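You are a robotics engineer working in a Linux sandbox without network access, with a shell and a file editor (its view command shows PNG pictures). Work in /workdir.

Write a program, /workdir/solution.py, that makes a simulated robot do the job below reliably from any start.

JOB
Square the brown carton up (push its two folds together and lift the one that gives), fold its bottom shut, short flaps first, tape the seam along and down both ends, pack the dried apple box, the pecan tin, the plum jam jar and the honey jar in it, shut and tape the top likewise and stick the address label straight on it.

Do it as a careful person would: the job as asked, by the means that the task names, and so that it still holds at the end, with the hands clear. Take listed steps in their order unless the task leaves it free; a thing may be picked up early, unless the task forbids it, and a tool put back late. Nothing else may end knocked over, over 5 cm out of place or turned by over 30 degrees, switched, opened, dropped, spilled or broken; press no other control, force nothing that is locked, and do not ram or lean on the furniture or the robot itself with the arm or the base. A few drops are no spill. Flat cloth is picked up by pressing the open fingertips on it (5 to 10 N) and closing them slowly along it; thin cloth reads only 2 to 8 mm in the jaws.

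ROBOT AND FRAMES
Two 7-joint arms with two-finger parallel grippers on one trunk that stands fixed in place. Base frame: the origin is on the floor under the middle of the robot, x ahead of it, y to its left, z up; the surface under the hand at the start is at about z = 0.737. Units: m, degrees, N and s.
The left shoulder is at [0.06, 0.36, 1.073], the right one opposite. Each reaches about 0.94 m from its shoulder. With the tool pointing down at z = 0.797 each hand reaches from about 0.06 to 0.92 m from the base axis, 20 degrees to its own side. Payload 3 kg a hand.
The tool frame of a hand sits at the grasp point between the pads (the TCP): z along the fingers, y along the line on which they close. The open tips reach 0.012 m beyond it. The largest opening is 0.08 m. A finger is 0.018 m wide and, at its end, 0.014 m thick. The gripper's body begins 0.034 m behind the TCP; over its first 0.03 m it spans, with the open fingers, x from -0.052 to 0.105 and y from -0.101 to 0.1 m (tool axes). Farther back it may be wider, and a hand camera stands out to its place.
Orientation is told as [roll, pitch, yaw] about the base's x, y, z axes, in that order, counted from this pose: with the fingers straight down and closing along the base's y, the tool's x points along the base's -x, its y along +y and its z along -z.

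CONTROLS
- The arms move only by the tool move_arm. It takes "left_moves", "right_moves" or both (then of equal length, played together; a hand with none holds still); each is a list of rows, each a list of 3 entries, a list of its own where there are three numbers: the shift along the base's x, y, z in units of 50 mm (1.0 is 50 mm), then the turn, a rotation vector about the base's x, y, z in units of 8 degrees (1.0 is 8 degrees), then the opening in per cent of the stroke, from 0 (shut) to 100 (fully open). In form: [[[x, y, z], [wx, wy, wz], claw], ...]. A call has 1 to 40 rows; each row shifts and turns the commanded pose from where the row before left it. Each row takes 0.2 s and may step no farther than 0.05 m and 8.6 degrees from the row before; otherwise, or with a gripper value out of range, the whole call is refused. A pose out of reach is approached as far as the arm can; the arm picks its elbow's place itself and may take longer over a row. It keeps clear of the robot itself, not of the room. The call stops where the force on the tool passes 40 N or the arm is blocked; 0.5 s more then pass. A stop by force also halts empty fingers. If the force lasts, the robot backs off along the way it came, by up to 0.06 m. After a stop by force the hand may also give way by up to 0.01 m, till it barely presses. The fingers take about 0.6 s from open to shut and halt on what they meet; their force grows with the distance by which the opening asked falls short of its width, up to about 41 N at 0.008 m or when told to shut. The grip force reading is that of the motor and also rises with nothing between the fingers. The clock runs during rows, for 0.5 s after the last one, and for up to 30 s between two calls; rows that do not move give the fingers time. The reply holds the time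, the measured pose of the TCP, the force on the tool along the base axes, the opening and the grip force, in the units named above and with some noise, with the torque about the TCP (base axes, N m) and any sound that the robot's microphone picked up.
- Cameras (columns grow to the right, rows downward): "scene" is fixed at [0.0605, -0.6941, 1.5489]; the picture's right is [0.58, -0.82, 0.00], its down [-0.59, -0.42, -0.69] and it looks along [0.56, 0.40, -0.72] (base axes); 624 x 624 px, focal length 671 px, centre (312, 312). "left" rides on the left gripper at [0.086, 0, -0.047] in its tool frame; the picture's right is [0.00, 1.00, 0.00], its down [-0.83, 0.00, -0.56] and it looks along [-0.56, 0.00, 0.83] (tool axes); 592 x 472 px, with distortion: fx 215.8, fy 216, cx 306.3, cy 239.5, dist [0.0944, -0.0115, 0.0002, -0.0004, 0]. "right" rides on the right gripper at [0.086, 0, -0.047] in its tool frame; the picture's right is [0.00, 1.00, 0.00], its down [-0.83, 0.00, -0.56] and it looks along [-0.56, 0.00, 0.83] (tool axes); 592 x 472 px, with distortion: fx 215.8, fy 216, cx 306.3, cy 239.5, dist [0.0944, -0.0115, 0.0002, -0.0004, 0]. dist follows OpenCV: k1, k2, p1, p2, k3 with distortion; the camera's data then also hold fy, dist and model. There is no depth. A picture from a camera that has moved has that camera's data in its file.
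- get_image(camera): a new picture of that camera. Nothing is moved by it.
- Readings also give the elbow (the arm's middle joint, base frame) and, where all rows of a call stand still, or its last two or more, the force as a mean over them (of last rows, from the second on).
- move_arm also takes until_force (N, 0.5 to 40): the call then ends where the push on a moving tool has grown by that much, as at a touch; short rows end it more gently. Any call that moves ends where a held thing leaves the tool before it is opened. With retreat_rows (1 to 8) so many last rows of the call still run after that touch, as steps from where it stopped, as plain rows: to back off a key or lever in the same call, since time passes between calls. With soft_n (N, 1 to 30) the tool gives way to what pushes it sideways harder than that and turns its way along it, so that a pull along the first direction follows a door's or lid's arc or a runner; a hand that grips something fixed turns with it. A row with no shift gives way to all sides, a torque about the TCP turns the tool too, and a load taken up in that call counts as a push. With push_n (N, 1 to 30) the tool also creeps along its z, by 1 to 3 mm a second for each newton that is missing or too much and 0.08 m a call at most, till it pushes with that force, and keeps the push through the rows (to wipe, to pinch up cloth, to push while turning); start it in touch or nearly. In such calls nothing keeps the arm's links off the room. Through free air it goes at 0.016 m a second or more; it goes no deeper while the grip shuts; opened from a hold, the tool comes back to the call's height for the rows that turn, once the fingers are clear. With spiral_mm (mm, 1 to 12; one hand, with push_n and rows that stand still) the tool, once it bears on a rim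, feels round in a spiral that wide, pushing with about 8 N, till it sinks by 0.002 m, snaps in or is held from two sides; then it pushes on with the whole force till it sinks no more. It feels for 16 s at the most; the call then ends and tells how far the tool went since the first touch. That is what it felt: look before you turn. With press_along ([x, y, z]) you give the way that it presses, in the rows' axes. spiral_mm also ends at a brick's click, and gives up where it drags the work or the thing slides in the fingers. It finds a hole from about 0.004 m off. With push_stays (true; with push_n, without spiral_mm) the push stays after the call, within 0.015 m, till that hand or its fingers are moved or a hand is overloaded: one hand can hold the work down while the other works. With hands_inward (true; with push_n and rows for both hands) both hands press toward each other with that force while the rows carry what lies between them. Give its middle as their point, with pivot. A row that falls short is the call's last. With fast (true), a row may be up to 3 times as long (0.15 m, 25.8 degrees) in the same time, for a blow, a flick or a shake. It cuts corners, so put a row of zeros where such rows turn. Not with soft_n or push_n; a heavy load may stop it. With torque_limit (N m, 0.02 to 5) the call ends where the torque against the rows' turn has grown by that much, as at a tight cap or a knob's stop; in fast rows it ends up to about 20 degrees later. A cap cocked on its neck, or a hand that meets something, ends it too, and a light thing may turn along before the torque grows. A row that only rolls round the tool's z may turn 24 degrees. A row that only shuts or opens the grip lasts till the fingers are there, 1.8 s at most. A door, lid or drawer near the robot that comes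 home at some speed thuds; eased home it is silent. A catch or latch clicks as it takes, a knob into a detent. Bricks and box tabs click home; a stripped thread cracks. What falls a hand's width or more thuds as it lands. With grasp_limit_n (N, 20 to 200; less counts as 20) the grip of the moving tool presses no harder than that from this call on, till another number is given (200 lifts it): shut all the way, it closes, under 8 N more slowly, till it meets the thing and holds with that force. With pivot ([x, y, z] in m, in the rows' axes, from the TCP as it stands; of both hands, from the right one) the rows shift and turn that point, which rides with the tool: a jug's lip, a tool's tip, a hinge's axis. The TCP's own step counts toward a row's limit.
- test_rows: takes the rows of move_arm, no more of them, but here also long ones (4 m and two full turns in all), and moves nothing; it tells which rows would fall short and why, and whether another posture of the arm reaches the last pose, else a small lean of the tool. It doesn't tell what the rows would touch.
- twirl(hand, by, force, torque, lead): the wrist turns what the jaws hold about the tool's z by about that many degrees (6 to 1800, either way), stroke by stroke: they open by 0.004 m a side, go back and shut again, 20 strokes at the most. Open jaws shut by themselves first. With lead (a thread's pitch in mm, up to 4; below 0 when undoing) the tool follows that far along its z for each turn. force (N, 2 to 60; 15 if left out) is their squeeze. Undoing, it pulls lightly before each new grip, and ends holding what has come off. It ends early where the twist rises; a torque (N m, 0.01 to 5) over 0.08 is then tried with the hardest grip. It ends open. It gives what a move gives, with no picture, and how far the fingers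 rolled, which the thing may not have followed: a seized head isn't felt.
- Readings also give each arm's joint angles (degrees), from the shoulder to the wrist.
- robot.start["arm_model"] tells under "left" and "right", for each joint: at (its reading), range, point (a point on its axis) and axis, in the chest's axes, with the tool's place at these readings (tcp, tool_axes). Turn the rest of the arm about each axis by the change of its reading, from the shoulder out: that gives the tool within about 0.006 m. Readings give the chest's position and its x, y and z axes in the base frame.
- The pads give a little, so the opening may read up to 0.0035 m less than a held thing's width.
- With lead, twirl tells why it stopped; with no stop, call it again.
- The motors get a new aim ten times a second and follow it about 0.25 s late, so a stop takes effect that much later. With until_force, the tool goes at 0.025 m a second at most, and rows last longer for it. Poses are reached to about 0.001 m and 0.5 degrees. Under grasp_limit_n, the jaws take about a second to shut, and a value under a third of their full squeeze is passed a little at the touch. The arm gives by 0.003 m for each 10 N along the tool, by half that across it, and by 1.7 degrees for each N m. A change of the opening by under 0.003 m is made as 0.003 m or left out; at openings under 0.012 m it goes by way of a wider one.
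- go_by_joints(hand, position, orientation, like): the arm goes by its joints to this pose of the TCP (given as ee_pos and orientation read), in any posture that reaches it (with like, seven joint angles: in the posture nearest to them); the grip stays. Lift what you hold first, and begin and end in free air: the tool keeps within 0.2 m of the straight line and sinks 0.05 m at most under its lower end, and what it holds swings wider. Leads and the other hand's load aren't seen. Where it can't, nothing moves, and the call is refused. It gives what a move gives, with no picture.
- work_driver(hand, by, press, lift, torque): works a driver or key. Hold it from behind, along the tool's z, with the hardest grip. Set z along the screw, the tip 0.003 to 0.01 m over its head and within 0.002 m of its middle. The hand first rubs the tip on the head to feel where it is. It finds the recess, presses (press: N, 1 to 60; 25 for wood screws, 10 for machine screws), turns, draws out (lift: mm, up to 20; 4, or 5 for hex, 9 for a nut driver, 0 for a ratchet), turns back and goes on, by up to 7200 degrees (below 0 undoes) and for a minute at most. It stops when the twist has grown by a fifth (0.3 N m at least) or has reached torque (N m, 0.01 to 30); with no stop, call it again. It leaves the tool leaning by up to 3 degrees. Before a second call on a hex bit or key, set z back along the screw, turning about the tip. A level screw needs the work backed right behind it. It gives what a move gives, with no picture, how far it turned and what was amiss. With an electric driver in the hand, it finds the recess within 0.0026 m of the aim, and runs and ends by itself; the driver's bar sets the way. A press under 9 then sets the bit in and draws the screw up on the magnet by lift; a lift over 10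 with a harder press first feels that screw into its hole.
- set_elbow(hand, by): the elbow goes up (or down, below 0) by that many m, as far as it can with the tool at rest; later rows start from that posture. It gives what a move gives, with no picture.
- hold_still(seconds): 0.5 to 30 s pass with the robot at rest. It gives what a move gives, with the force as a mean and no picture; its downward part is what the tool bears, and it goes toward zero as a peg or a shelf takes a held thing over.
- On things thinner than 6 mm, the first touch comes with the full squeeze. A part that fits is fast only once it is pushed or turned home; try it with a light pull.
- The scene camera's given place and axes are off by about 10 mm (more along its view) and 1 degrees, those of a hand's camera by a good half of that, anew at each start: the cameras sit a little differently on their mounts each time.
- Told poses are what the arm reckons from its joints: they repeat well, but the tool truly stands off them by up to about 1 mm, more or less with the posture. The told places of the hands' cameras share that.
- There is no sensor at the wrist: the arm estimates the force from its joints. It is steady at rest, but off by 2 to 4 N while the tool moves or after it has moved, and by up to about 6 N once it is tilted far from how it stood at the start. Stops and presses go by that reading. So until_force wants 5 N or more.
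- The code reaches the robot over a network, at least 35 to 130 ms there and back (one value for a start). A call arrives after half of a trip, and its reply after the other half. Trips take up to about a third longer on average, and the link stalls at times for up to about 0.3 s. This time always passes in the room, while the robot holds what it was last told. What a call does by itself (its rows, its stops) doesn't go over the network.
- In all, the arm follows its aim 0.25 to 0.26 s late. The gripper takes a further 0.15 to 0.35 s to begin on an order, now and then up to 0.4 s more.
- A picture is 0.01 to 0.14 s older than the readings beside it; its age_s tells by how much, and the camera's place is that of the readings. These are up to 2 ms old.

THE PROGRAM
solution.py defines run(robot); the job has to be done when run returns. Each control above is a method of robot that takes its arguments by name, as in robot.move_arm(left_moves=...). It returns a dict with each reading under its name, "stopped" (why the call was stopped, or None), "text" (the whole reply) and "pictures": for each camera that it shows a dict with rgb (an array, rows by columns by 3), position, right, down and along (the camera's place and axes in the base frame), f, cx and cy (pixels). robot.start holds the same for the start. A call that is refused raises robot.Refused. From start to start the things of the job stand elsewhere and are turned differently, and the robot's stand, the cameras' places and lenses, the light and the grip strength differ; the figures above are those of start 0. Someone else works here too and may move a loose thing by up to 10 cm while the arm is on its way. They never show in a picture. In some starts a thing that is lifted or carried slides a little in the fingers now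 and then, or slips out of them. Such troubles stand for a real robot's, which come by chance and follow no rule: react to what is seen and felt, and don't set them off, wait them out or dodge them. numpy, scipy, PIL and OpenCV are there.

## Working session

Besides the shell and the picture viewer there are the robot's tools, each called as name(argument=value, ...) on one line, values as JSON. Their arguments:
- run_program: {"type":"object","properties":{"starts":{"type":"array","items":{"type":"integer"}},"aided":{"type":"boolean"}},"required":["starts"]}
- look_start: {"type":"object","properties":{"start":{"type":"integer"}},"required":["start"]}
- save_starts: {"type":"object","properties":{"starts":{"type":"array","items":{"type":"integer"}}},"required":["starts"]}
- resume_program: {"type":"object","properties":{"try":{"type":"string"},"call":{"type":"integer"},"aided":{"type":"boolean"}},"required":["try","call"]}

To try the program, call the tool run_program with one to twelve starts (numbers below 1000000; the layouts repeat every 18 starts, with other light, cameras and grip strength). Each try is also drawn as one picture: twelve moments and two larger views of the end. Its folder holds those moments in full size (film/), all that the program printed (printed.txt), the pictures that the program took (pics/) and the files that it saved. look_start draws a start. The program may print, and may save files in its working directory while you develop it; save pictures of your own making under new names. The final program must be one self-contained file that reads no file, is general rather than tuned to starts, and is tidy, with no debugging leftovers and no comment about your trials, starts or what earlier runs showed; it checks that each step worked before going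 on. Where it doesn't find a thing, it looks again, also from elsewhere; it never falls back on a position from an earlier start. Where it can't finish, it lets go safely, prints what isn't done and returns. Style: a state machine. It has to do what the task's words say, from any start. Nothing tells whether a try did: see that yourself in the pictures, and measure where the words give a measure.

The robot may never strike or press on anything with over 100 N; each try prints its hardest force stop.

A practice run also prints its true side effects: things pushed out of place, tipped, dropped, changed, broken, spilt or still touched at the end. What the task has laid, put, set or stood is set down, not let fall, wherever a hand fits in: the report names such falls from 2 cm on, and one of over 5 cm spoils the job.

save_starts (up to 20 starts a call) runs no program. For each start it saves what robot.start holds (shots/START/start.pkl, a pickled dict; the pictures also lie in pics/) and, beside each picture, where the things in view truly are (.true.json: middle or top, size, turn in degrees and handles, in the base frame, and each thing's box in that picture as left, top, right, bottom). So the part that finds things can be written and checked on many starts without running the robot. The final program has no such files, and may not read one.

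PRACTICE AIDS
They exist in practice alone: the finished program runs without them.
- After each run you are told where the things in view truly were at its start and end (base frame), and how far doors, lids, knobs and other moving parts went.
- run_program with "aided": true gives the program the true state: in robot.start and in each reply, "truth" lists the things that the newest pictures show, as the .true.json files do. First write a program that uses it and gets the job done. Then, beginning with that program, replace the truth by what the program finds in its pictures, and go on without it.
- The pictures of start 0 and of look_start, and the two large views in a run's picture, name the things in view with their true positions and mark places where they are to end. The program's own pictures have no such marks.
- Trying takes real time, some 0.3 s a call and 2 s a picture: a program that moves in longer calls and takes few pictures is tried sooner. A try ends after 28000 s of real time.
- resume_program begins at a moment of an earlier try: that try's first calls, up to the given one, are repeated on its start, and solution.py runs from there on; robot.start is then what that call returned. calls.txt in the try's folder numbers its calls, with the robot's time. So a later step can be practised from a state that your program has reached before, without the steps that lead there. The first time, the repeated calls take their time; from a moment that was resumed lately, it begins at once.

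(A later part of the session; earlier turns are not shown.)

```bash
cd /workdir; sed -n 1,420p src/i_job.py
```

```text
# --------------------------------------------------------------------------- the job

class Job(Worker):
    """A state machine: each state does one step, checks it and names the state that follows."""

    STEPS = {
        "survey": "find the things",
        "lay_out": "make room for the carton",
        "square": "square the carton up",
        "stand": "stand it bottom up",
        "fold_bottom_short": "fold the bottom's short flaps",
        "turn": "turn it for taping",
        "fold_bottom_long": "fold the bottom's long flaps",
        "tape_bottom": "tape the bottom",
        "flip": "turn it upright",
        "splay": "open it for packing",
        "pack": "pack the goods",
        "check_packed": "see that they are all in",
        "fold_top_short": "fold the top's short flaps",
        "fold_top_long": "fold the top's long flaps",
        "tape_top": "tape the top",
        "label": "lay the label on",
        "press_label": "press the label down",
    }
    MOST_VISITS = {"lay_out": 14, "square": 12, "tape_bottom": 8, "pack": 20, "check_packed": 10, "tape_top": 8}

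    def __init__(self, robot):
        super().__init__(robot)
        self.squaring, self.closing = squaring_sweep(), closing_sweep()
        self.spot = self.squared = self.gun_place = None
        self.shear, self.bends = 2, 0
        self.visits = dict.fromkeys(self.STEPS, 0)

    def run(self, state="survey"):
        while state != "done":
            self.visits[state] += 1
            try:
                if self.visits[state] > self.MOST_VISITS.get(state, 5):
                    return self.give_up(state)
                if self.held:
                    raise Trouble("a hand is not free")
                state = getattr(self, state)()
            except (Trouble, ValueError) as trouble:
                print(f"Trying to {self.STEPS[state]}: {trouble}")
                self.recover()
        self.park(*HANDS)
        print("The carton is packed, taped and labelled.")

    def recover(self):
        """Back both hands off, put down what they still hold and take them out of the way."""
        for action, hand in itertools.product((self.back_off, self.clear_away), HANDS):
            try:
                action(hand)
            except Trouble as trouble:
                print(f"Backing off: {trouble}")

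    def back_off(self, hand):
        place, axes = self.arms.pose(hand)
        if hand not in self.held and self.arms.claw[hand] == 0:
            self.arms.grip(hand, 40, grasp_limit_n=200)
        if place[2] < self.room.table + 0.25:
            self.arms.move({hand: [(place - 0.03 * axes[:, 2] + 0.01 * Z, axes)]}, 0.015)

    def clear_away(self, hand):
        if hand in self.held:
            self.arms.grip(hand, 0)
            if self.arms.opening(hand) > 0.015:
                self.put(hand, self.held[hand][1].pose)
            else:
                name, found, _ = self.release(hand)
                below = [*self.arms.pose(hand)[0][:2], found.yaw]
                self.room.things[name] = Found(found.shape, below, self.room.table, 0)
        self.park(hand)

    def give_up(self, state):
        self.recover()
        left = list(self.STEPS)[list(self.STEPS).index(state):]
        print("Not done: " + "; ".join(self.STEPS[step] for step in left))

    # ---- getting ready

    def survey(self):
        """Find the flat carton, calibrate the cameras on it, feel the table's height and map the things."""
        views = self.overview()
        probes = [(np.vstack([frame(0.37, 0.235, 0.01, 3), frame(0.2, 0.1, 0.01, 2)]), "card", 0.5),
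                  (frame(0.45, 0.315, 0, 3), "not card", 0.5)]
        poses = grid(span(0.62, 0.26, 0.02), span(-0.25, 0.4, 0.02), span(-90, 48, 6))
        flat = lying_carton(2)
        pose, _ = fit(views, lambda x: placed(flat, x, USUAL_TABLE), search(views, probes, poses, USUAL_TABLE)[0],
                      (0.02, 0.02, 5), "card", reaches=(14, 8))
        middle = vec(min(pose[0], 0.62), pose[1], USUAL_TABLE)
        for angles in ((75, 25), (0, 38), (-75, 25)):
            views += self.look(middle, 0.43, right=angles)
        for aside, angles in ((0.05, (-100, 30)), (0.03, (-50, 40)), (0.15, (10, 25))):
            views += self.look(middle + Y * aside, 0.46, left=angles)
        self.map_room(views, pose, 0.01)
        self.feel_table()
        self.map_room(views, self.carton.pose, 0.0001)
        return "lay_out"

    def map_room(self, views, pose, table_slack):
        flat, left, right = lying_carton(2), *self.arms.cameras.values()

        def model(x):
            left.mount, right.mount = x[4:10], x[10:]
            return placed(flat, x, x[3])

        slack = [0.02, 0.02, 5, table_slack] + [0.005, 0.005, 0.01, 0.7, 0.7, 0.7] * 2
        best, edges = fit(views, model, [*pose, self.room.table, *np.zeros(12)], slack, "card", reaches=(12, 6, 3, 3))
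        model(best)
        if edges < 0.5:
            raise Trouble("the flat carton is not in view")
        self.room = Room(best[3], table_outline(views, best[3]))
        self.note_carton(flat, best)
        self.locate(LEAFLET, views[2:6])
        self.gun_place = self.locate(GUN, views[1:5])
        for name in (LABEL, *GOODS):
            self.locate(name, [views[0], views[5], views[7]])

    def feel_table(self):
        room = self.room
        places = room.places(0.02, 0.05) + Z * (room.table + TIP)
        places = places[np.argsort(np.linalg.norm(places - self.carton.origin, axis=1))]
        pose = next(((place, DOWN) for place in places if self.fits("right", (place, DOWN), 0, None) > 0.02), None)
        if pose is None:
            raise Trouble("there is no free place on the table")
        self.park("left")
        self.travel({"right": raised(pose, 0.03)}, claw=0)
        self.arms.move({"right": [raised(pose, 0.01)]}, 0.01)
        if not self.arms.move({"right": [raised(pose, -0.015)]}, 0.0015, until_force=8):
            raise Trouble("the table is not where it seemed to be")
        self.arms.press("right", 10)
        room.table = self.arms.pose("right")[0][2] - TIP
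        self.lift("right", 0.08)

    def best_spot(self, sweep, spots, cost):
        spare, in_way = self.room.margins(sweep, spots)
        return spots[np.argmax(20 * np.minimum(spare, 0.022) - 0.03 * in_way - cost)]

    def cut_off(self, name):
        """Whether the carton on the work spot would keep both hands from a thing that one can take now."""
        carton, found = self.carton, self.room.things[name]
        self.note_carton(upright(-52, 0, 0, 0), self.spot)
        later = any(self.grasps(name, found, hand) for hand in HANDS)
        self.room.things[CARTON] = carton
        return not later and any(self.grasps(name, found, hand, room=-0.003) for hand in HANDS)

    def make_room(self, *uses):
        """Move the goods out of the room that sweeps need at their spots, and from where they would be cut off."""
        room = self.room
        uses += (hand_points(GUN_GRASP), [room.things[GUN].pose]),
        self.reserved = np.vstack([placed([points], spot, room.table)[0] for points, spots in uses for spot in spots])
        for _ in range(6):
            middle = np.mean([room.things[name].origin for name in (LABEL, *GOODS) if name in room.things], 0)
            views = self.look(middle, 0.42, left=(-30, 12))
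            gaps = {name: distance(self.reserved, self.locate(name, views).blocks[0]).min() for name in GOODS}
            if not any([self.shift_good(name) for name in reversed(GOODS) if gaps[name] < 0.006 or self.cut_off(name)]):
                break
        if min(gaps.values()) < 0:
            raise Trouble("the goods cannot be moved out of the way")

    def lay_out(self):
        """Choose where to work, clear that room and slide the flat carton there."""
        self.see_carton(lambda: lying_carton(2), [()], ())
        here = self.carton.pose
        spots = grid(span(0.58, 0.14, 0.01), span(-0.22, 0.22, 0.01), span(5, 25, 2.5))
        self.spot = self.best_spot(self.closing, spots, 0.002 * np.abs(spots[:, 2] - 5))
        spots = grid(span(here[0], 0.14, 0.02), span(here[1], 0.16, 0.02), span(here[2], 35, 5))
        good_enough = self.room.margins(self.squaring, here[None])[0][0] > 0.012 - 0.003 * self.visits["lay_out"]
        there = here if good_enough else self.best_spot(
            self.squaring, spots, np.linalg.norm((spots - here) * (1, 1, 0.004), axis=1))
        self.squared = Frame(there, 0).moved(SQUARED_AT).pose
        self.make_room((solid_points(lying_carton(2)), np.linspace(here, there, 5)[1:]), (self.squaring.points, [there]),
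                       (solid_points([block(0.25, 0.18, 0)]), np.linspace(self.squared, self.spot, 9)),
                       (self.closing.points, [self.spot]))
        if norm(there - here) == 0:
            return "square"
        self.park("left")
        self.slide("right", self.carton, (vec(-0.015, 0, 0.027), tool(-Z, -Y)), there, 12, 100)
        self.note_carton(lying_carton(2), there)
        return "lay_out"

    # ---- squaring

    def square(self):
        """Open the flat tube, then bend it past square, so that it springs back to square."""
        self.shear, = self.see_carton(lying_carton, [(shear,) for shear in (self.shear, 2, 20, 45, 70, 90)], [6])
        if self.shear > 88.5 - self.bends:
            return "stand"
        if self.shear < 6 and norm((self.carton.moved(SQUARED_AT).pose - self.squared)[:2]) > 0.025:
            return "lay_out"
        flat = self.carton.moved(WIDTH / 2 * (1 - cos(self.shear)))
        if self.shear < 70:
            shift = np.clip(flat.local(self.squared)[0] - SQUARED_AT + SQUARE_SHIFT, 0.01, SQUARE_SHIFT)
            self.open_tube(flat, shift)
            self.bend_tube(flat, shift, stopped=True)
        else:
            shift = 0.007
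            self.park("left")
            self.travel({"right": raised(flat(fold_lift(self.shear - 3, 0, 35, shift))[0], 0.03)}, claw=50)
            self.arms.move({"right": flat(fold_lift(self.shear, 0, 35, shift))}, 0.01)
            self.bend_tube(flat, shift, stopped=False)
        self.shear = 90
        return "square"

    def bend_tube(self, flat, shift, stopped):
        """Lead the upper right fold over to the left, pressing the tube on the table.

        Where the left hand stops the tube from sliding, it moves up the wall to stay there until past square.
        """
        def lead(shear, gap=0.002):
            paths = {"right": flat(raised(fold_lift(shear, 0.001, 35, shift), -depth))}
            if stopped and shear < 115:
                paths["left"] = flat(fold_stop(46, shift - gap, shear, 0.06))
            arms.move(paths, 0.01, touching=True)

        arms = self.arms
        depth = arms.press("right", 22 if stopped else 16)
        if stopped:
            arms.move({"left": flat(*(fold_stop(lean, shift - 0.011, self.shear, rise)
                                      for lean, rise in ((23, 0), (25, 0.025), (46, 0.06))))}, 0.01)
            depth -= 0.0015
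            lead(85)
            depth += arms.press("right", 15)
        lead(95)
        depth += arms.press("right", 17) - 0.001
        with contextlib.suppress(FellShort):
            lead(112, 0.04)
        self.note_carton(lying_carton(90), flat.moved(SQUARED_AT + shift - SQUARE_SHIFT).pose)
        self.park("left")
        arms.move({"right": flat(raised(fold_lift(125, 0.001, 35, shift), -0.026))}, 0.01)
        arms.press("right", 12)
        self.bends += 1
        arms.wait(6)
        arms.move({"right": flat(*(fold_lift(shear, -0.003, 35, shift) for shear in range(125, 74, -10)))}, 0.012,
                  touching=True)
        self.lift("right", 0.05)

    def open_tube(self, flat, shift):
        """Push the two folds together and lift the one that gives."""
        def fold(*stages, step):
            self.arms.move({"right": flat(*(fold_lift(*stage) for stage in stages))}, step)

        def stop(share):
            return fold_stop(np.interp(self.shear, (30, 40, 60, 77), (3, 5, 16, 23)), share * shift, self.shear)

        first = fold_lift(2, -0.015, 15)
        if self.shear > 6:
            first = fold_lift(self.shear, 0, np.clip(self.shear - 10, 15, 35), 0.02)
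        goals = dict(zip(HANDS, flat(stop(0), first)))
        self.travel({hand: raised(goal, 0.06) for hand, goal in goals.items()}, claw=50)
        self.arms.move({hand: [goal] for hand, goal in goals.items()}, 0.02)
        if self.shear <= 6:
            fold((2, 0.011, 15), step=0.003)
            fold((6, 0.013, 15), (10, 0.015, 15), step=0.005)
        elif self.shear < 30:
            fold((self.shear, 0.007, 15), step=0.005)
        if self.shear < 20:
            fold((20, 0.005, 15), step=0.01)
        rise = 0
        for shear, share in ((30, 0), (40, 0.375), (50, 0.75), (60, 1), (69, 1), (77, 1)):
            self.shear = max(shear, self.shear)
            poses = flat(stop(share), raised(fold_lift(self.shear, 0.001, min(35, self.shear - 8), share * shift), rise))
            self.arms.move({hand: [pose] for hand, pose in zip(HANDS, poses)}, 0.01)
            rise += max(0, self.arms.force("right")[2] - 16) / 4000

    def turn_in_clamp(self, clamp_pose, angle, lift, claw):
        """Clamp the carton between both hands, lift it, turn it about their line and set it down."""
        squeeze = {"push_n": 10, "hands_inward": True, "touching": True}
        self.reach_across(clamp_pose("left", 0))
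        self.approach(claw=claw, **{hand: raised(clamp_pose(hand, 0, 0, 0.035), 0.06) for hand in HANDS})
        self.both(clamp_pose, [(0, 0.04, 0.012), (0, 0, 0.012)], step=0.02)
        self.arms.raise_elbows(HANDS)
        self.both(clamp_pose, [(0,)], step=0.004)
        self.both(clamp_pose, [(0,)] * 8, **squeeze)
        turns = np.linspace(0, angle, angle // 8 + 2)
        with contextlib.suppress(FellShort):
            self.both(clamp_pose, [(0, 0.006), *((turned, lift) for turned in turns), (angle, 0.008)], step=0.025, **squeeze)
        self.both(clamp_pose, [(angle, 0.001)], step=0.003, **squeeze)
        self.both(clamp_pose, [(angle, 0.001, 0.02)], step=0.01)
        self.both(clamp_pose, [(angle, 0.05, 0.02), (angle, 0.07, 0.04)])

    def stand(self):
        def tube(standing, shear):
            return bottom_up(0, 0, 0, shear) if standing > 0.5 else lying_carton(shear)

        expected = int(self.carton.shape.size[2] > 0.2)
        if self.see_carton(tube, [(expected, 90), (1 - expected, 90)], (0.01, 3))[0] > 0.5:
            return "fold_bottom_short"
        self.turn_in_clamp(stand_clamp, 90, 0.014, 35)
        self.note_carton(bottom_up(0, 0, 0), self.carton.pose)
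        return "stand"

    # ---- the bottom

    def fold_bottom_short(self):
        """Fold both short flaps well past level and hold them, so that they stay down."""
        self.see_carton(bottom_up, [(0, 0, 0, 90), (0, 0, 70, 90)], (2, 2, 2, 3))
        self.approach(claw=100, **{hand: short_pair(hand, -10, 0.12) for hand in HANDS})
        self.both(short_pair, [(-12, 0.06)], step=0.02)
        self.both(short_pair, [(angle, 0.05) for angle in range(10, 116, 15)], step=0.015)
        self.both(short_pair, [(130, 0.045), (145, 0.042)], step=0.01)
        self.arms.wait(15)
        self.both(short_pair, [(125, 0.045), (100, 0.05), (70, 0.05), (10, 0.125)], step=0.02)
        return "turn"

    def turn(self):
        """Take a long flap and swing the carton to the work spot, with its seam pointing ahead."""
        if self.see_carton(bottom_up, [(0, 0, 87, 90), (0, 0, 0, 90)], (2, 2, 2, 3))[2] < 70:
            return "fold_bottom_short"
        if norm((self.carton.pose - self.spot) * (1, 1, 0.002)) < 0.004 * self.visits["turn"]:
            return "fold_bottom_long"
        frames = [Frame(pose, self.room.table) for pose in np.linspace(self.carton.pose, self.spot, 20)]
        pinch = max((flap_pinch(-1, BOTTOM_HINGE, camera) for camera in (X, -X)),
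                    key=lambda pose: min(ease("right", *f(pose)[0]) for f in frames))
        self.park("left")
        self.approach(right=raised(pinch, 0.05), claw=40)
        self.go(right=[pinch], step=0.02)
        self.arms.grip("right", 0, grasp_limit_n=200)
        self.arms.move({"right": [f(pinch)[0] for f in frames]}, 0.02)
        self.arms.grip("right", 40)
        self.lift("right", 0.06)
        self.note_carton(bottom_up(0, 0, 87), self.spot)
        return "turn"

    def push_long_flaps(self, hinge, stages):
        self.both(long_push, [(hinge, *stage) for stage in stages], step=0.015)

    def fold_bottom_long(self):
        if self.visits["fold_bottom_long"] > 1:
            self.see_carton(bottom_up, [(0, 0, 87), (53, 53, 87)], (6, 6, 2))
        self.approach(claw=100, **{hand: long_push(hand, BOTTOM_HINGE, -25, 0.12) for hand in HANDS})
        for angle in (-10, 10, 20, 30, 40):
            self.push_long_flaps(BOTTOM_HINGE, [(angle, 0.07)])
        self.push_long_flaps(BOTTOM_HINGE, [(50, 0.055), (65, 0.04), (80, 0.04), (90, 0.04)])
        self.set_long_flaps(BOTTOM_HINGE, 0.04)
        return "tape_bottom"

    def set_long_flaps(self, hinge, radius):
        """Hold the long flaps shut for a while, so that they spring back less."""
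        self.push_long_flaps(hinge, [(94, radius)])
        self.arms.wait(10)
        self.push_long_flaps(hinge, [(80, radius), (60, radius), (40, radius), (0, 0.08), (-25, 0.12)])

    def tape_bottom(self):
        return self.tape(BOTTOM_HINGE + BOARD / 2, lambda right, left: bottom_up(right, left, 88),
                         "fold_bottom_long", "tape_bottom", "flip")

    # ---- taping

    def tape(self, top, model, before, again, after):
        """Tape a seam unless it is taped, and lay the gun back as it lay; returns the state that follows."""
        flaps = min(self.see_carton(model, [(53, 53), (90, 90), (0, 0)], (6, 6)))
        taped, lost = self.visits[again] > 1 and self.tape_is_on(top), not self.room.things[GUN].trust
        if flaps < 35 and not taped:
            return before
        gun, place = self.locate(GUN), self.gun_place
        if gun.shape is STANDING_GUN:
            self.lay_gun_over(gun)
            return again
        astray = norm((gun.pose - place.pose)[:2]) + abs(wrap(gun.yaw - place.yaw)) / 600 > 0.025
        if taped and not (lost or astray or is_tipped(GUN, gun)):
            return after
        self.take(GUN, "right", gun_grasp)
        _, taken, _ = self.held["right"]
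        moved_by_others = norm(taken.origin - gun.origin) > 0.03 and not (lost or astray)
        if moved_by_others:
            self.gun_place = taken
        if is_tipped(GUN, taken):
            self.turn_gun_over()
        elif not taped:
            self.approach(right=gun_pose(0.155, top + 0.1, 97))
            grasp = self.see_held_gun()
            try:
                self.lay_tape(top, grasp)
            finally:
                self.withdraw_gun(top)
            self.note_carton(model(90, 90), self.carton.pose)
        self.park("left")
        self.put("right", self.gun_place.pose)
        return again

    def lay_gun_over(self, gun):
        """Take the standing gun by the top of its roll and tip it onto its side plate."""
        path = gun(*((Y * 0.026 + rot(X, -tip) @ vec(0, -0.026, 0.102), rot(X, -tip) @ DOWN) for tip in range(0, 51, 10)))
        self.make_way("right")
        self.travel({"right": raised(path[0], 0.04)}, claw=100)
        self.arms.move({"right": path[:1]}, 0.01)
        self.arms.grip("right", 0, grasp_limit_n=20)
        self.arms.move({"right": path}, 0.01)
        self.arms.grip("right", 100, grasp_limit_n=200)
        self.arms.move({"right": [backed(path[-1], 0.06)]}, 0.005)
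        gun.trust = 0

    def turn_gun_over(self):
        """Hold the gun nose down; the left hand takes the handle's end, turns it round and hands it back."""
        def level(place):
            return place, tool(heading(bearing(place - SHOULDER["right"]) + 55), Z)

        def hand_over(giver, taker, pose):
            arms.move({taker: [pose]}, 0.008)
            arms.grip(taker, 0)
            if abs(arms.opening(taker) - 0.022) > 0.005:
                raise Trouble(f"the {taker} hand has missed the tape gun's handle")
            arms.grip(giver, 70)
            arms.move({giver: [backed(arms.pose(giver), 0.05 if giver == "left" else 0.11)]}, 0.02)

        arms, room = self.arms, self.room
        places = [place for place in room.places(0.02, 0.09) + Z * (room.table + 0.38)
                  if min(ease("right", *level(place)), reach("left", place + 0.14 * Z, DOWN)) > 0.02]
        place, axes = level(max(places, key=lambda p: room.clearance(p[None] - 0.3 * Z, room.things)))
        before, after = ((place + 0.086 * Z, tool(-Z, side * axes[:, 2])) for side in (1, -1))
        self.travel({"right": (place, axes)})
        self.travel({"left": raised(before, 0.05)}, claw=70)
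        hand_over("right", "left", before)
        arms.move({"left": blend("left", before, after)})
        hand_over("left", "right", (place - 0.006 * Z, axes))
        self.held["right"] = GUN, self.gun_place, GUN_GRASP
```

```bash
cd /workdir; sed -n 420,741p src/i_job.py
```

```text
    def see_held_gun(self):
        """The grasp as the left camera shows it: the gun may have slid or pivoted between the pads."""
        place, axes = self.arms.pose("right")
        _, found, _ = self.held["right"]

        def grasp(x):
            return GUN_GRASP[0] + vec(x[0], 0, x[1]), rot(Y, x[2]) @ GUN_GRASP[1]

        views = [self.look(place - 0.13 * axes[:, 0], 0.3, left=(self.carton.yaw - yaw, 70))[0] for yaw in (90, 50)]
        best, edges = fit(views, lambda x: [in_tool(part, grasp(x)) @ axes.T + place for part in found.shape.solid],
                          np.zeros(3), (0.01, 0.003, 2), "orange red", "not orange red", (20, 10, 5, 3))
        log('   held gun', best * (1000, 1000, 1), '%.2f' % edges, 'true', held_truth(place, axes))  #DEV
        self.held["right"] = GUN, found, grasp(best)
        if edges < 0.25 or norm(best / (0.02, 0.01, 6)) > 1:
            raise Trouble("the tape gun has slid in the fingers")
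        return self.held["right"][2]

    def lay_tape(self, top, grasp):
        """Up the far end, along the seam and down the near end, then tilt the gun to cut."""
        arms, carton, end = self.arms, self.carton, HALF_LENGTH

        def roll(stages, step):
            self.go(right=[rolling(x, top + z, facing, slope, grasp) for x, z, facing, slope in stages],
                    step=step, touching=True)
            log('      roller', self.roller() * 1000 - Z * top * 1000, rotvec(arms.pose("right")[1] @ arms.aim["right"][1].T) * 10)  #DEV
            if arms.opening("right") > 0.026:
                raise Trouble("the tape gun has caught on the carton")

        def hold(pose_of, force):
            self.approach(left=pose_of(top, 0.07), claw=100)
            self.go(left=[pose_of(top, 0)], step=0.01)
            arms.press("left", force)

        def meet_wall(expected, z, facing, slope):
            """Close in on an end until the wrist gives; returns where its wall is."""
            free = arms.pose("right")[1]
            for x in expected + cos(facing) * np.arange(0.009, -0.012, -0.0025):
                roll([(x, z, facing, slope)], 0.004)
                if abs(rotvec(arms.pose("right")[1] @ free.T) @ carton.axes[:, 1]) > 0.55:
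                    return self.roller()[0] - cos(facing) * (ROLLER_RADIUS + 0.0012)
            raise Trouble("the roller did not meet the carton's end")

        hold(seam_hold, 25)
        self.go(right=[gun_pose(0.147, top + z, 97, grasp) for z in (0.02, -0.046)], step=0.02)
        roll([(end + 0.018, -0.046, 0, 97)], 0.004)
        far = meet_wall(end, -0.046, 0, 97)
        near = far - 2 * end + 0.002
        roll([(far, 0, 0, 97)], 0.01)
        roll([(far, 0, 20, 88), (far, 0.001, 50, 78), (far, 0.003, 70, 75), (far - 0.005, 0.005, 90, 75)], 0.012)
        if not self.go(right=[gun_pose(far - 0.005, top, 75, grasp)], step=0.001, until_force=7):
            raise Trouble("the roller did not meet the flaps")
        higher = self.roller()[2] + 0.001 - ROLLER_RADIUS - top
        log('   far %.1f higher %.1f' % (far * 1000, higher * 1000))  #DEV
        grasp[0][0] -= 0.7 * higher
        roll([(0.11, 0, 90, 75), (0.08, 0, 90, 85), (0.05, 0, 90, 95), (0.02, 0, 90, 100)], 0.008)
        self.go(left=[seam_hold(top, 0.035)], step=0.02)
        self.go(left=[(vec(-0.05, 0.15, top + 0.07), seam_hold(top, 0)[1])])
        hold(edge_hold, 20)
        roll([(x, 0, 90, slope) for x, slope in np.linspace((0.02, 100), (-0.1, 40), 11)], 0.025)
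        roll([(near + 0.004, 0, 90, 40), (near - 0.005, 0.005, 120, 40), (near - 0.011, 0.002, 150, 38),
              (near - 0.013, -0.012, 180, 35)], 0.008)
        near = meet_wall(near, -0.012, 180, 35)
        log('   near %.1f' % (near * 1000))  #DEV
        roll([(near, -0.043, 180, 33)], 0.008)
        arms.heard = ""
        for slope in range(39, 58, 3):
            roll([(near, -0.043, 180, slope)], 0.02)
            if "snap" in arms.heard:
                break

    def roller(self):
        """Where the held gun's roller is, in the carton's frame."""
        place, axes = self.arms.pose("right")
        return self.carton.local(place + axes @ in_tool(ROLLER, self.held["right"][2]))

    def withdraw_gun(self, top):
        """Take the gun off the carton, and only then the hand that holds the carton down."""
        (x, _, z), grasp = self.roller(), self.held["right"][2]
        clear = np.clip(np.sign(x), -0.155, 0.148) if z < top + 0.005 else x
        place, axes = self.arms.pose("right")
        self.arms.move({"right": [(place + self.carton.axes @ vec(np.clip(clear - x, -0.012, 0.02), 0, 0.004), axes)]}, 0.015)
        slopes = (55, 80) if x < 0 else (97, 97)
        self.go(right=[gun_pose(clear, max(z, top + rise), slope, grasp) for rise, slope in zip((0.02, 0.07), slopes)],
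                step=0.015)
        self.lift("left", 0.08)

    def tape_is_on(self, top):
        """Whether tape stands out from the card on both flaps all along the seam, and down both ends."""
        carton, ends = self.carton, (-HALF_LENGTH, HALF_LENGTH)
        views = [self.look(carton.at(x, 0, top), 0.22, right=(carton.yaw + yaw, 35))[0] for x, yaw in zip(ends, (0, 170))]

        def contrast(view, points):
            beside = points + np.sign(points) * Y * 0.045
            hue = hues(cv2.blur(view.rgb, (3, 3)))
            on, off = (view.lookup(hue, view.project(carton.origin + p @ carton.axes.T)) for p in (points, beside))
            return np.linalg.norm(on - off, axis=1)

        seam = np.maximum(*(contrast(view, grid(span(0, 0.1, 0.02), (-0.011, 0.011), [top])) for view in views))
        tabs = [contrast(view, grid([x], (-0.008, 0.008), top - vec(0.022, 0.028, 0.034))) for view, x in zip(views, ends)]
        log('   tape', np.sort(seam)[:4] * 100, [np.sort(t)[[0, 3]] * 100 for t in tabs])  #DEV
        return min(np.percentile(part, 15) for part in (seam, *tabs)) > 0.13

    def flip(self):
        """Turn the carton over, unless its dark inside shows already."""
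        views = self.look_at_carton(BOTTOM_HINGE)
        self.see_carton(lambda: bottom_up(90, 90, 90), [()], (), views)
        top, = placed([grid(span(0, 0.1, 0.02), span(0, 0.06, 0.02), [BOTTOM_HINGE])], self.carton.pose, self.room.table)
        log('   dark', [view.lookup(view.mask("dark"), view.project(top)).mean() for view in views])  #DEV
        if np.mean([view.lookup(view.mask("dark"), view.project(top)) for view in views]) > 0.3:
            return "splay"
        self.make_room((self.closing.points, [self.carton.pose]))
        self.see_carton(lambda: bottom_up(90, 90, 90), [()], ())
        self.turn_in_clamp(flip_clamp, 180, 0.05, 60)
        self.note_carton(upright(*OPEN), self.carton.moved(FLIP_SHIFT).pose)
        return "flip"

    # ---- packing

    def see_top_flaps(self):
        """The angles of the top's right, left, far and near flap."""
        guesses = [(right, left, far, near) for far, near in ((0, 0), (0, 78), (78, 78)) for right, left in ((-52, 0), (0, 0))]
        return self.see_carton(upright, guesses + [(-52, 53, 85, 85), (53, 53, 85, 85)], (8, 4, 4, 4))

    def splay(self):
        """Bend the right flap out of the hand's way while the left hand steadies the carton."""
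        self.see_top_flaps()
        self.approach(left=flap_brace(0, 0.05), claw=40)
        self.go(left=[flap_brace(0)], step=0.02)
        self.arms.grip("left", 0, grasp_limit_n=200)
        self.go(left=[flap_brace(4)])
        self.approach(right=splay_push(7, 0.125, 12), claw=100)
        self.go(right=[splay_push(14, 0.06, 12), splay_push(0, 0.06, 12), splay_push(-15, 0.06, 12)], step=0.02)
        self.go(right=[splay_push(angle, 0.06) for angle in (-30, -45, -60, -75, -85)], step=0.02)
        self.arms.wait(6)
        self.go(right=[splay_push(angle, 0.06) for angle in (-60, -40, -25)] + [splay_push(-25, 0.14)], step=0.02)
        self.go(left=[flap_brace(0)])
        self.arms.grip("left", 40)
        self.go(left=[flap_brace(0, 0.06)])
        self.packing, self.reserved = True, self.reserved[:0]
        self.note_carton(upright(-52, 0, 0, 0), self.carton.pose)
        return "pack" if self.see_top_flaps()[0] < -35 else "splay"

    def pack(self):
        """Pack the next of the goods. One that has slipped into the carton is taken out again if it can be."""
        name = GOODS[len(self.packed)]

        def choose(found):
            for grasp in self.grasps(name, found, "right", packing=True, room=0):
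                return grasp
            raise Trouble(f"the right hand cannot take the {name} where it is")

        found = self.locate(name)
        if self.is_inside(found.origin) or not self.grasps(name, found, "right", packing=True):
            if self.shift_good(name, for_packing=True):
                return "pack"
            if self.is_inside(found.origin):
                return self.count_packed(name)
            raise Trouble(f"no hand can take the {name}")
        self.see_top_flaps()
        grasp = self.take(name, "right", choose)
        if name in JAR_LEAN:
            self.pack_jar(1 if name == JAM else -1, JAR_LEAN[name], grasp[0][2])
        else:
            self.pack_box(-1 if name == APPLES else 1, grasp[0][2])
        return "check_packed"

    def check_packed(self):
        name = GOODS[len(self.packed)]
        for along, away in ((0, 0.3), (0.06, 0.36), (-0.06, 0.36)):
            views = self.look(self.carton.at(along, 0, 0), away, right=(self.carton.yaw - 90, 5))
            found = self.match(name, views, self.carton.origin)
            if found.trust > 0.45 and self.is_inside(found.origin):
                self.room.things[name] = found
                return self.count_packed(name)
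        return "pack"

    def count_packed(self, name):
        self.packed.append(name)
        self.packing = len(self.packed) < len(GOODS)
        return "pack" if self.packing else "fold_top_short"

    def lower_gently(self, pose):
        if self.go(right=[pose], step=0.005, until_force=15):
            self.go(right=[raised(pose, 0.2)], step=0.02)
            raise Trouble("something lies in the way in the carton")

    def pack_box(self, end, height):
        """Set the box down as near its end of the carton as the hand gets, then push it the rest."""
        along, lean, push_lean = (0.019, 0, 8) if end > 0 else (0.026, 12, 0)
        floor = height + 0.013
        self.approach(right=box_slot(end, along - 0.016, 0.245, lean))
        self.go(right=[box_slot(end, along - 0.016, floor + 0.05, lean)], step=0.016)
        self.lower_gently(box_slot(end, along - 0.016, floor + 0.012, lean))
        self.go(right=[box_slot(end, along, floor + z, lean) for z in (0.005, 0)], step=0.015)
        self.release("right", 85)
        behind = by_tips(*box_slot(end, along + TIP * sin(lean) - 0.045, 0.024, push_lean))
        self.go(right=[box_slot(end, along - 0.008, floor + 0.032, lean)], step=0.015)
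        self.go(right=[raised(behind, height + 0.003)], claw=0)
        self.arms.grip("right", 0)
        self.go(right=[behind, box_slot(end, 0.008, 0.036, push_lean / 3)], step=0.008)
        for claw in (50, 100):
            self.arms.grip("right", claw)
        self.go(right=[box_slot(end, 0.013, 0.036)])
        self.go(right=[box_slot(end, 0, 0.045), box_slot(end, 0, 0.23)], claw=90)

    def pack_jar(self, side, lean, height):
        self.approach(right=jar_slot(side, lean, 0.265))
        self.go(right=[jar_slot(side, lean, height + 0.065)], step=0.016)
        self.lower_gently(jar_slot(side, lean, height + 0.015))
        self.go(right=[jar_slot(side, lean, max(0.038, height + 0.005))], step=0.005)
        self.release("right", 85)
        self.go(right=[jar_slot(side, lean, 0.24)])

    # ---- the top

    def fold_top_short(self):
        for end in (-1, 1):
            self.see_top_flaps()
            self.park("left")
            self.approach(right=raised(short_push(end, -10, 0.085, 45), 0.06), claw=40)
            self.go(right=[short_push(end, -10, 0.085, 45)], step=0.03)
            for stage in ((10, 0.085, 45), (25, 0.085, 42), (40, 0.085, 40), (60, 0.07, 28), (75, 0.06, 10)):
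                with contextlib.suppress(FellShort):
                    self.go(right=[short_push(end, *stage)], step=0.012)
            for stage in ((90, 0.05), (110, 0.04), (128, 0.04)):
                self.go(right=[short_push(end, *stage)], step=0.012)
            self.arms.wait(6)
            self.go(right=[short_push(end, *stage) for stage in ((100, 0.04), (80, 0.04), (50, 0.06), (20, 0.14))],
                    step=0.02)
        return "fold_top_long"

    def fold_top_long(self):
        """The right hand holds the short flaps down until the left flap lies over them, then folds its own."""
        def push(hand, *stages):
            self.go(**{hand: [long_push(hand, TOP_HINGE, *stage) for stage in stages]}, step=0.012)

        if min(self.see_top_flaps()[2:]) < 55:
            return "fold_top_short"
        ready = long_push("left", TOP_HINGE, -25, 0.08, 88)
        self.reach_across(ready)
        self.approach(left=ready, claw=100)
        self.approach(right=short_hold(0.11), claw=100)
        self.go(right=[short_hold(0.04)])
        self.go(right=[short_hold(-0.004)], step=0.01)
        for angle, radius in ((0, 0.078), (15, 0.078), (30, 0.076), (42, 0.07)):
            push("left", (angle, radius, 88))
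        place, axes = short_hold(0)
        self.go(right=[(place + vec(0, -0.01, 0.03), axes), (place + vec(0, -0.15, 0.13), axes)])
        push("left", (60, 0.062, 75), (80, 0.055, 60), (90, 0.052))
        self.arms.press("left", 20)
        self.approach(right=raised(long_push("right", TOP_HINGE, -75, 0.105, 75), 0.06))
        push("right", (-75, 0.105, 75), (-65, 0.075, 75))
        for pair in ((-45, -30), (-15, 0), (15, 30), (45, 60), (75, 90)):
            push("right", *((a, min(0.072, 0.09 - a * 0.00045), min(75, 110 - a * 0.6)) for a in pair))
        self.set_long_flaps(TOP_HINGE, 0.05)
        self.note_carton(upright(53, 53, 80, 80), self.carton.pose)
        return "tape_top"

    def tape_top(self):
        return self.tape(TOP_HINGE + BOARD / 2, lambda right, left: upright(right, left, 85, 85),
                         "fold_top_long", "tape_top", "label")

    # ---- the label

    def label(self):
        feeder = self.room.things[LABEL]
        hand, camera = max(itertools.product(HANDS, (Y, -Y)), key=lambda way: min(
            self.fits(way[0], feeder(label_pinch(-0.04, 0.01, way[1]))[0], 50, LABEL),
            ease(way[0], *feeder(label_pinch(0, 0.03, way[1]))[0]),
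            ease(way[0], *self.carton(label_lay(-0.02, 0.1, 50, way[1]))[0]), 0.03))
        views = [self.look(feeder.at(-0.02, 0, FEEDER_HEIGHT), 0.24, **{hand: (feeder.yaw + yaw, 30)})[0]
                 for yaw in (35, -35)]
        feeder = self.locate(LABEL, views)

        def pinch(*stages, **options):
            self.arms.move({hand: feeder(*(label_pinch(*stage, camera) for stage in stages))}, **options)

        self.travel({hand: feeder(label_pinch(-0.04, 0.08, camera))[0]}, claw=50)
        pinch((-0.03, 0.01))
        pinch((0, 0.01), step=0.01)
        pinch((0.003, 0.017), claw=0, step=0.001, grasp_limit_n=20)
        self.arms.wait(0.5)
        pinch((0, 0.04), (-0.03, 0.07), step=0.01)
        pinch((-0.08, 0.16), step=0.02)
        self.arms.move({hand: blend(hand, self.arms.pose(hand), self.carton(label_lay(-0.014, 0.13, 55, camera))[0])}, 0.03)
        self.go(**{hand: [label_lay(0.061 - np.sqrt(0.109 ** 2 - height ** 2), height, lean, camera)
                          for height, lean in ((0.09, 53), (0.07, 50), (0.05, 46), (0.035, 44))]}, step=0.01)
        place, axes = label_lay(-0.046, 0.026, 42, camera)
        self.go(**{hand: [(place, axes)]}, step=0.004)
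        up = axes[:, 1] * np.sign(axes[2, 1])
        self.go(**{hand: [(place + up * 0.006, axes)]}, claw=15, step=0.002, grasp_limit_n=200)
        self.go(**{hand: [(place + up * 0.02, axes)]}, claw=50, step=0.005)
        self.go(**{hand: [(place + up * 0.02 - X * 0.035, axes)]}, step=0.004)
        self.go(**{hand: [(place + up * 0.02 + vec(-0.055, 0, 0.05), axes)]}, step=0.01)
        self.see_laid_label()
        return "press_label"

    def see_laid_label(self):
        middle = self.carton.at(0, 0.04, TOP_HINGE + BOARD / 2)
        places = grid(span(middle[0], 0.08, 0.01), span(middle[1], 0.08, 0.01), [0])
        for yaw in (0, 70, -70):
            found = LAID_LABEL.find(self.look(middle, 0.24, right=(self.carton.yaw + yaw, 15)), middle[2], places)
            log('   label', self.carton.local(found.origin) * 1000, '%.1f trust %.2f' % (found.yaw - self.carton.yaw, found.trust), true_pose(LABEL) is not None and (found.pose - true_pose(LABEL)) * (1000, 1000, 1))  #DEV
            if found.trust > SURE:
                return found
        raise Trouble("the label is not on the carton")

    def press_label(self):
        label = self.see_laid_label()
        for along in (0, 0.023, 0.046, -0.023, -0.046):
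            pose, = label((vec(along, 0, TIP + 0.003), DOWN))
            self.travel({"right": raised(pose, 0.022)}, claw=35)
            self.arms.move({"right": [pose]}, 0.012)
            self.arms.press("right", 10)
            self.lift("right", 0.03)
        self.see_laid_label()
        return "done"


def run(robot):
    Job(robot).run()
```

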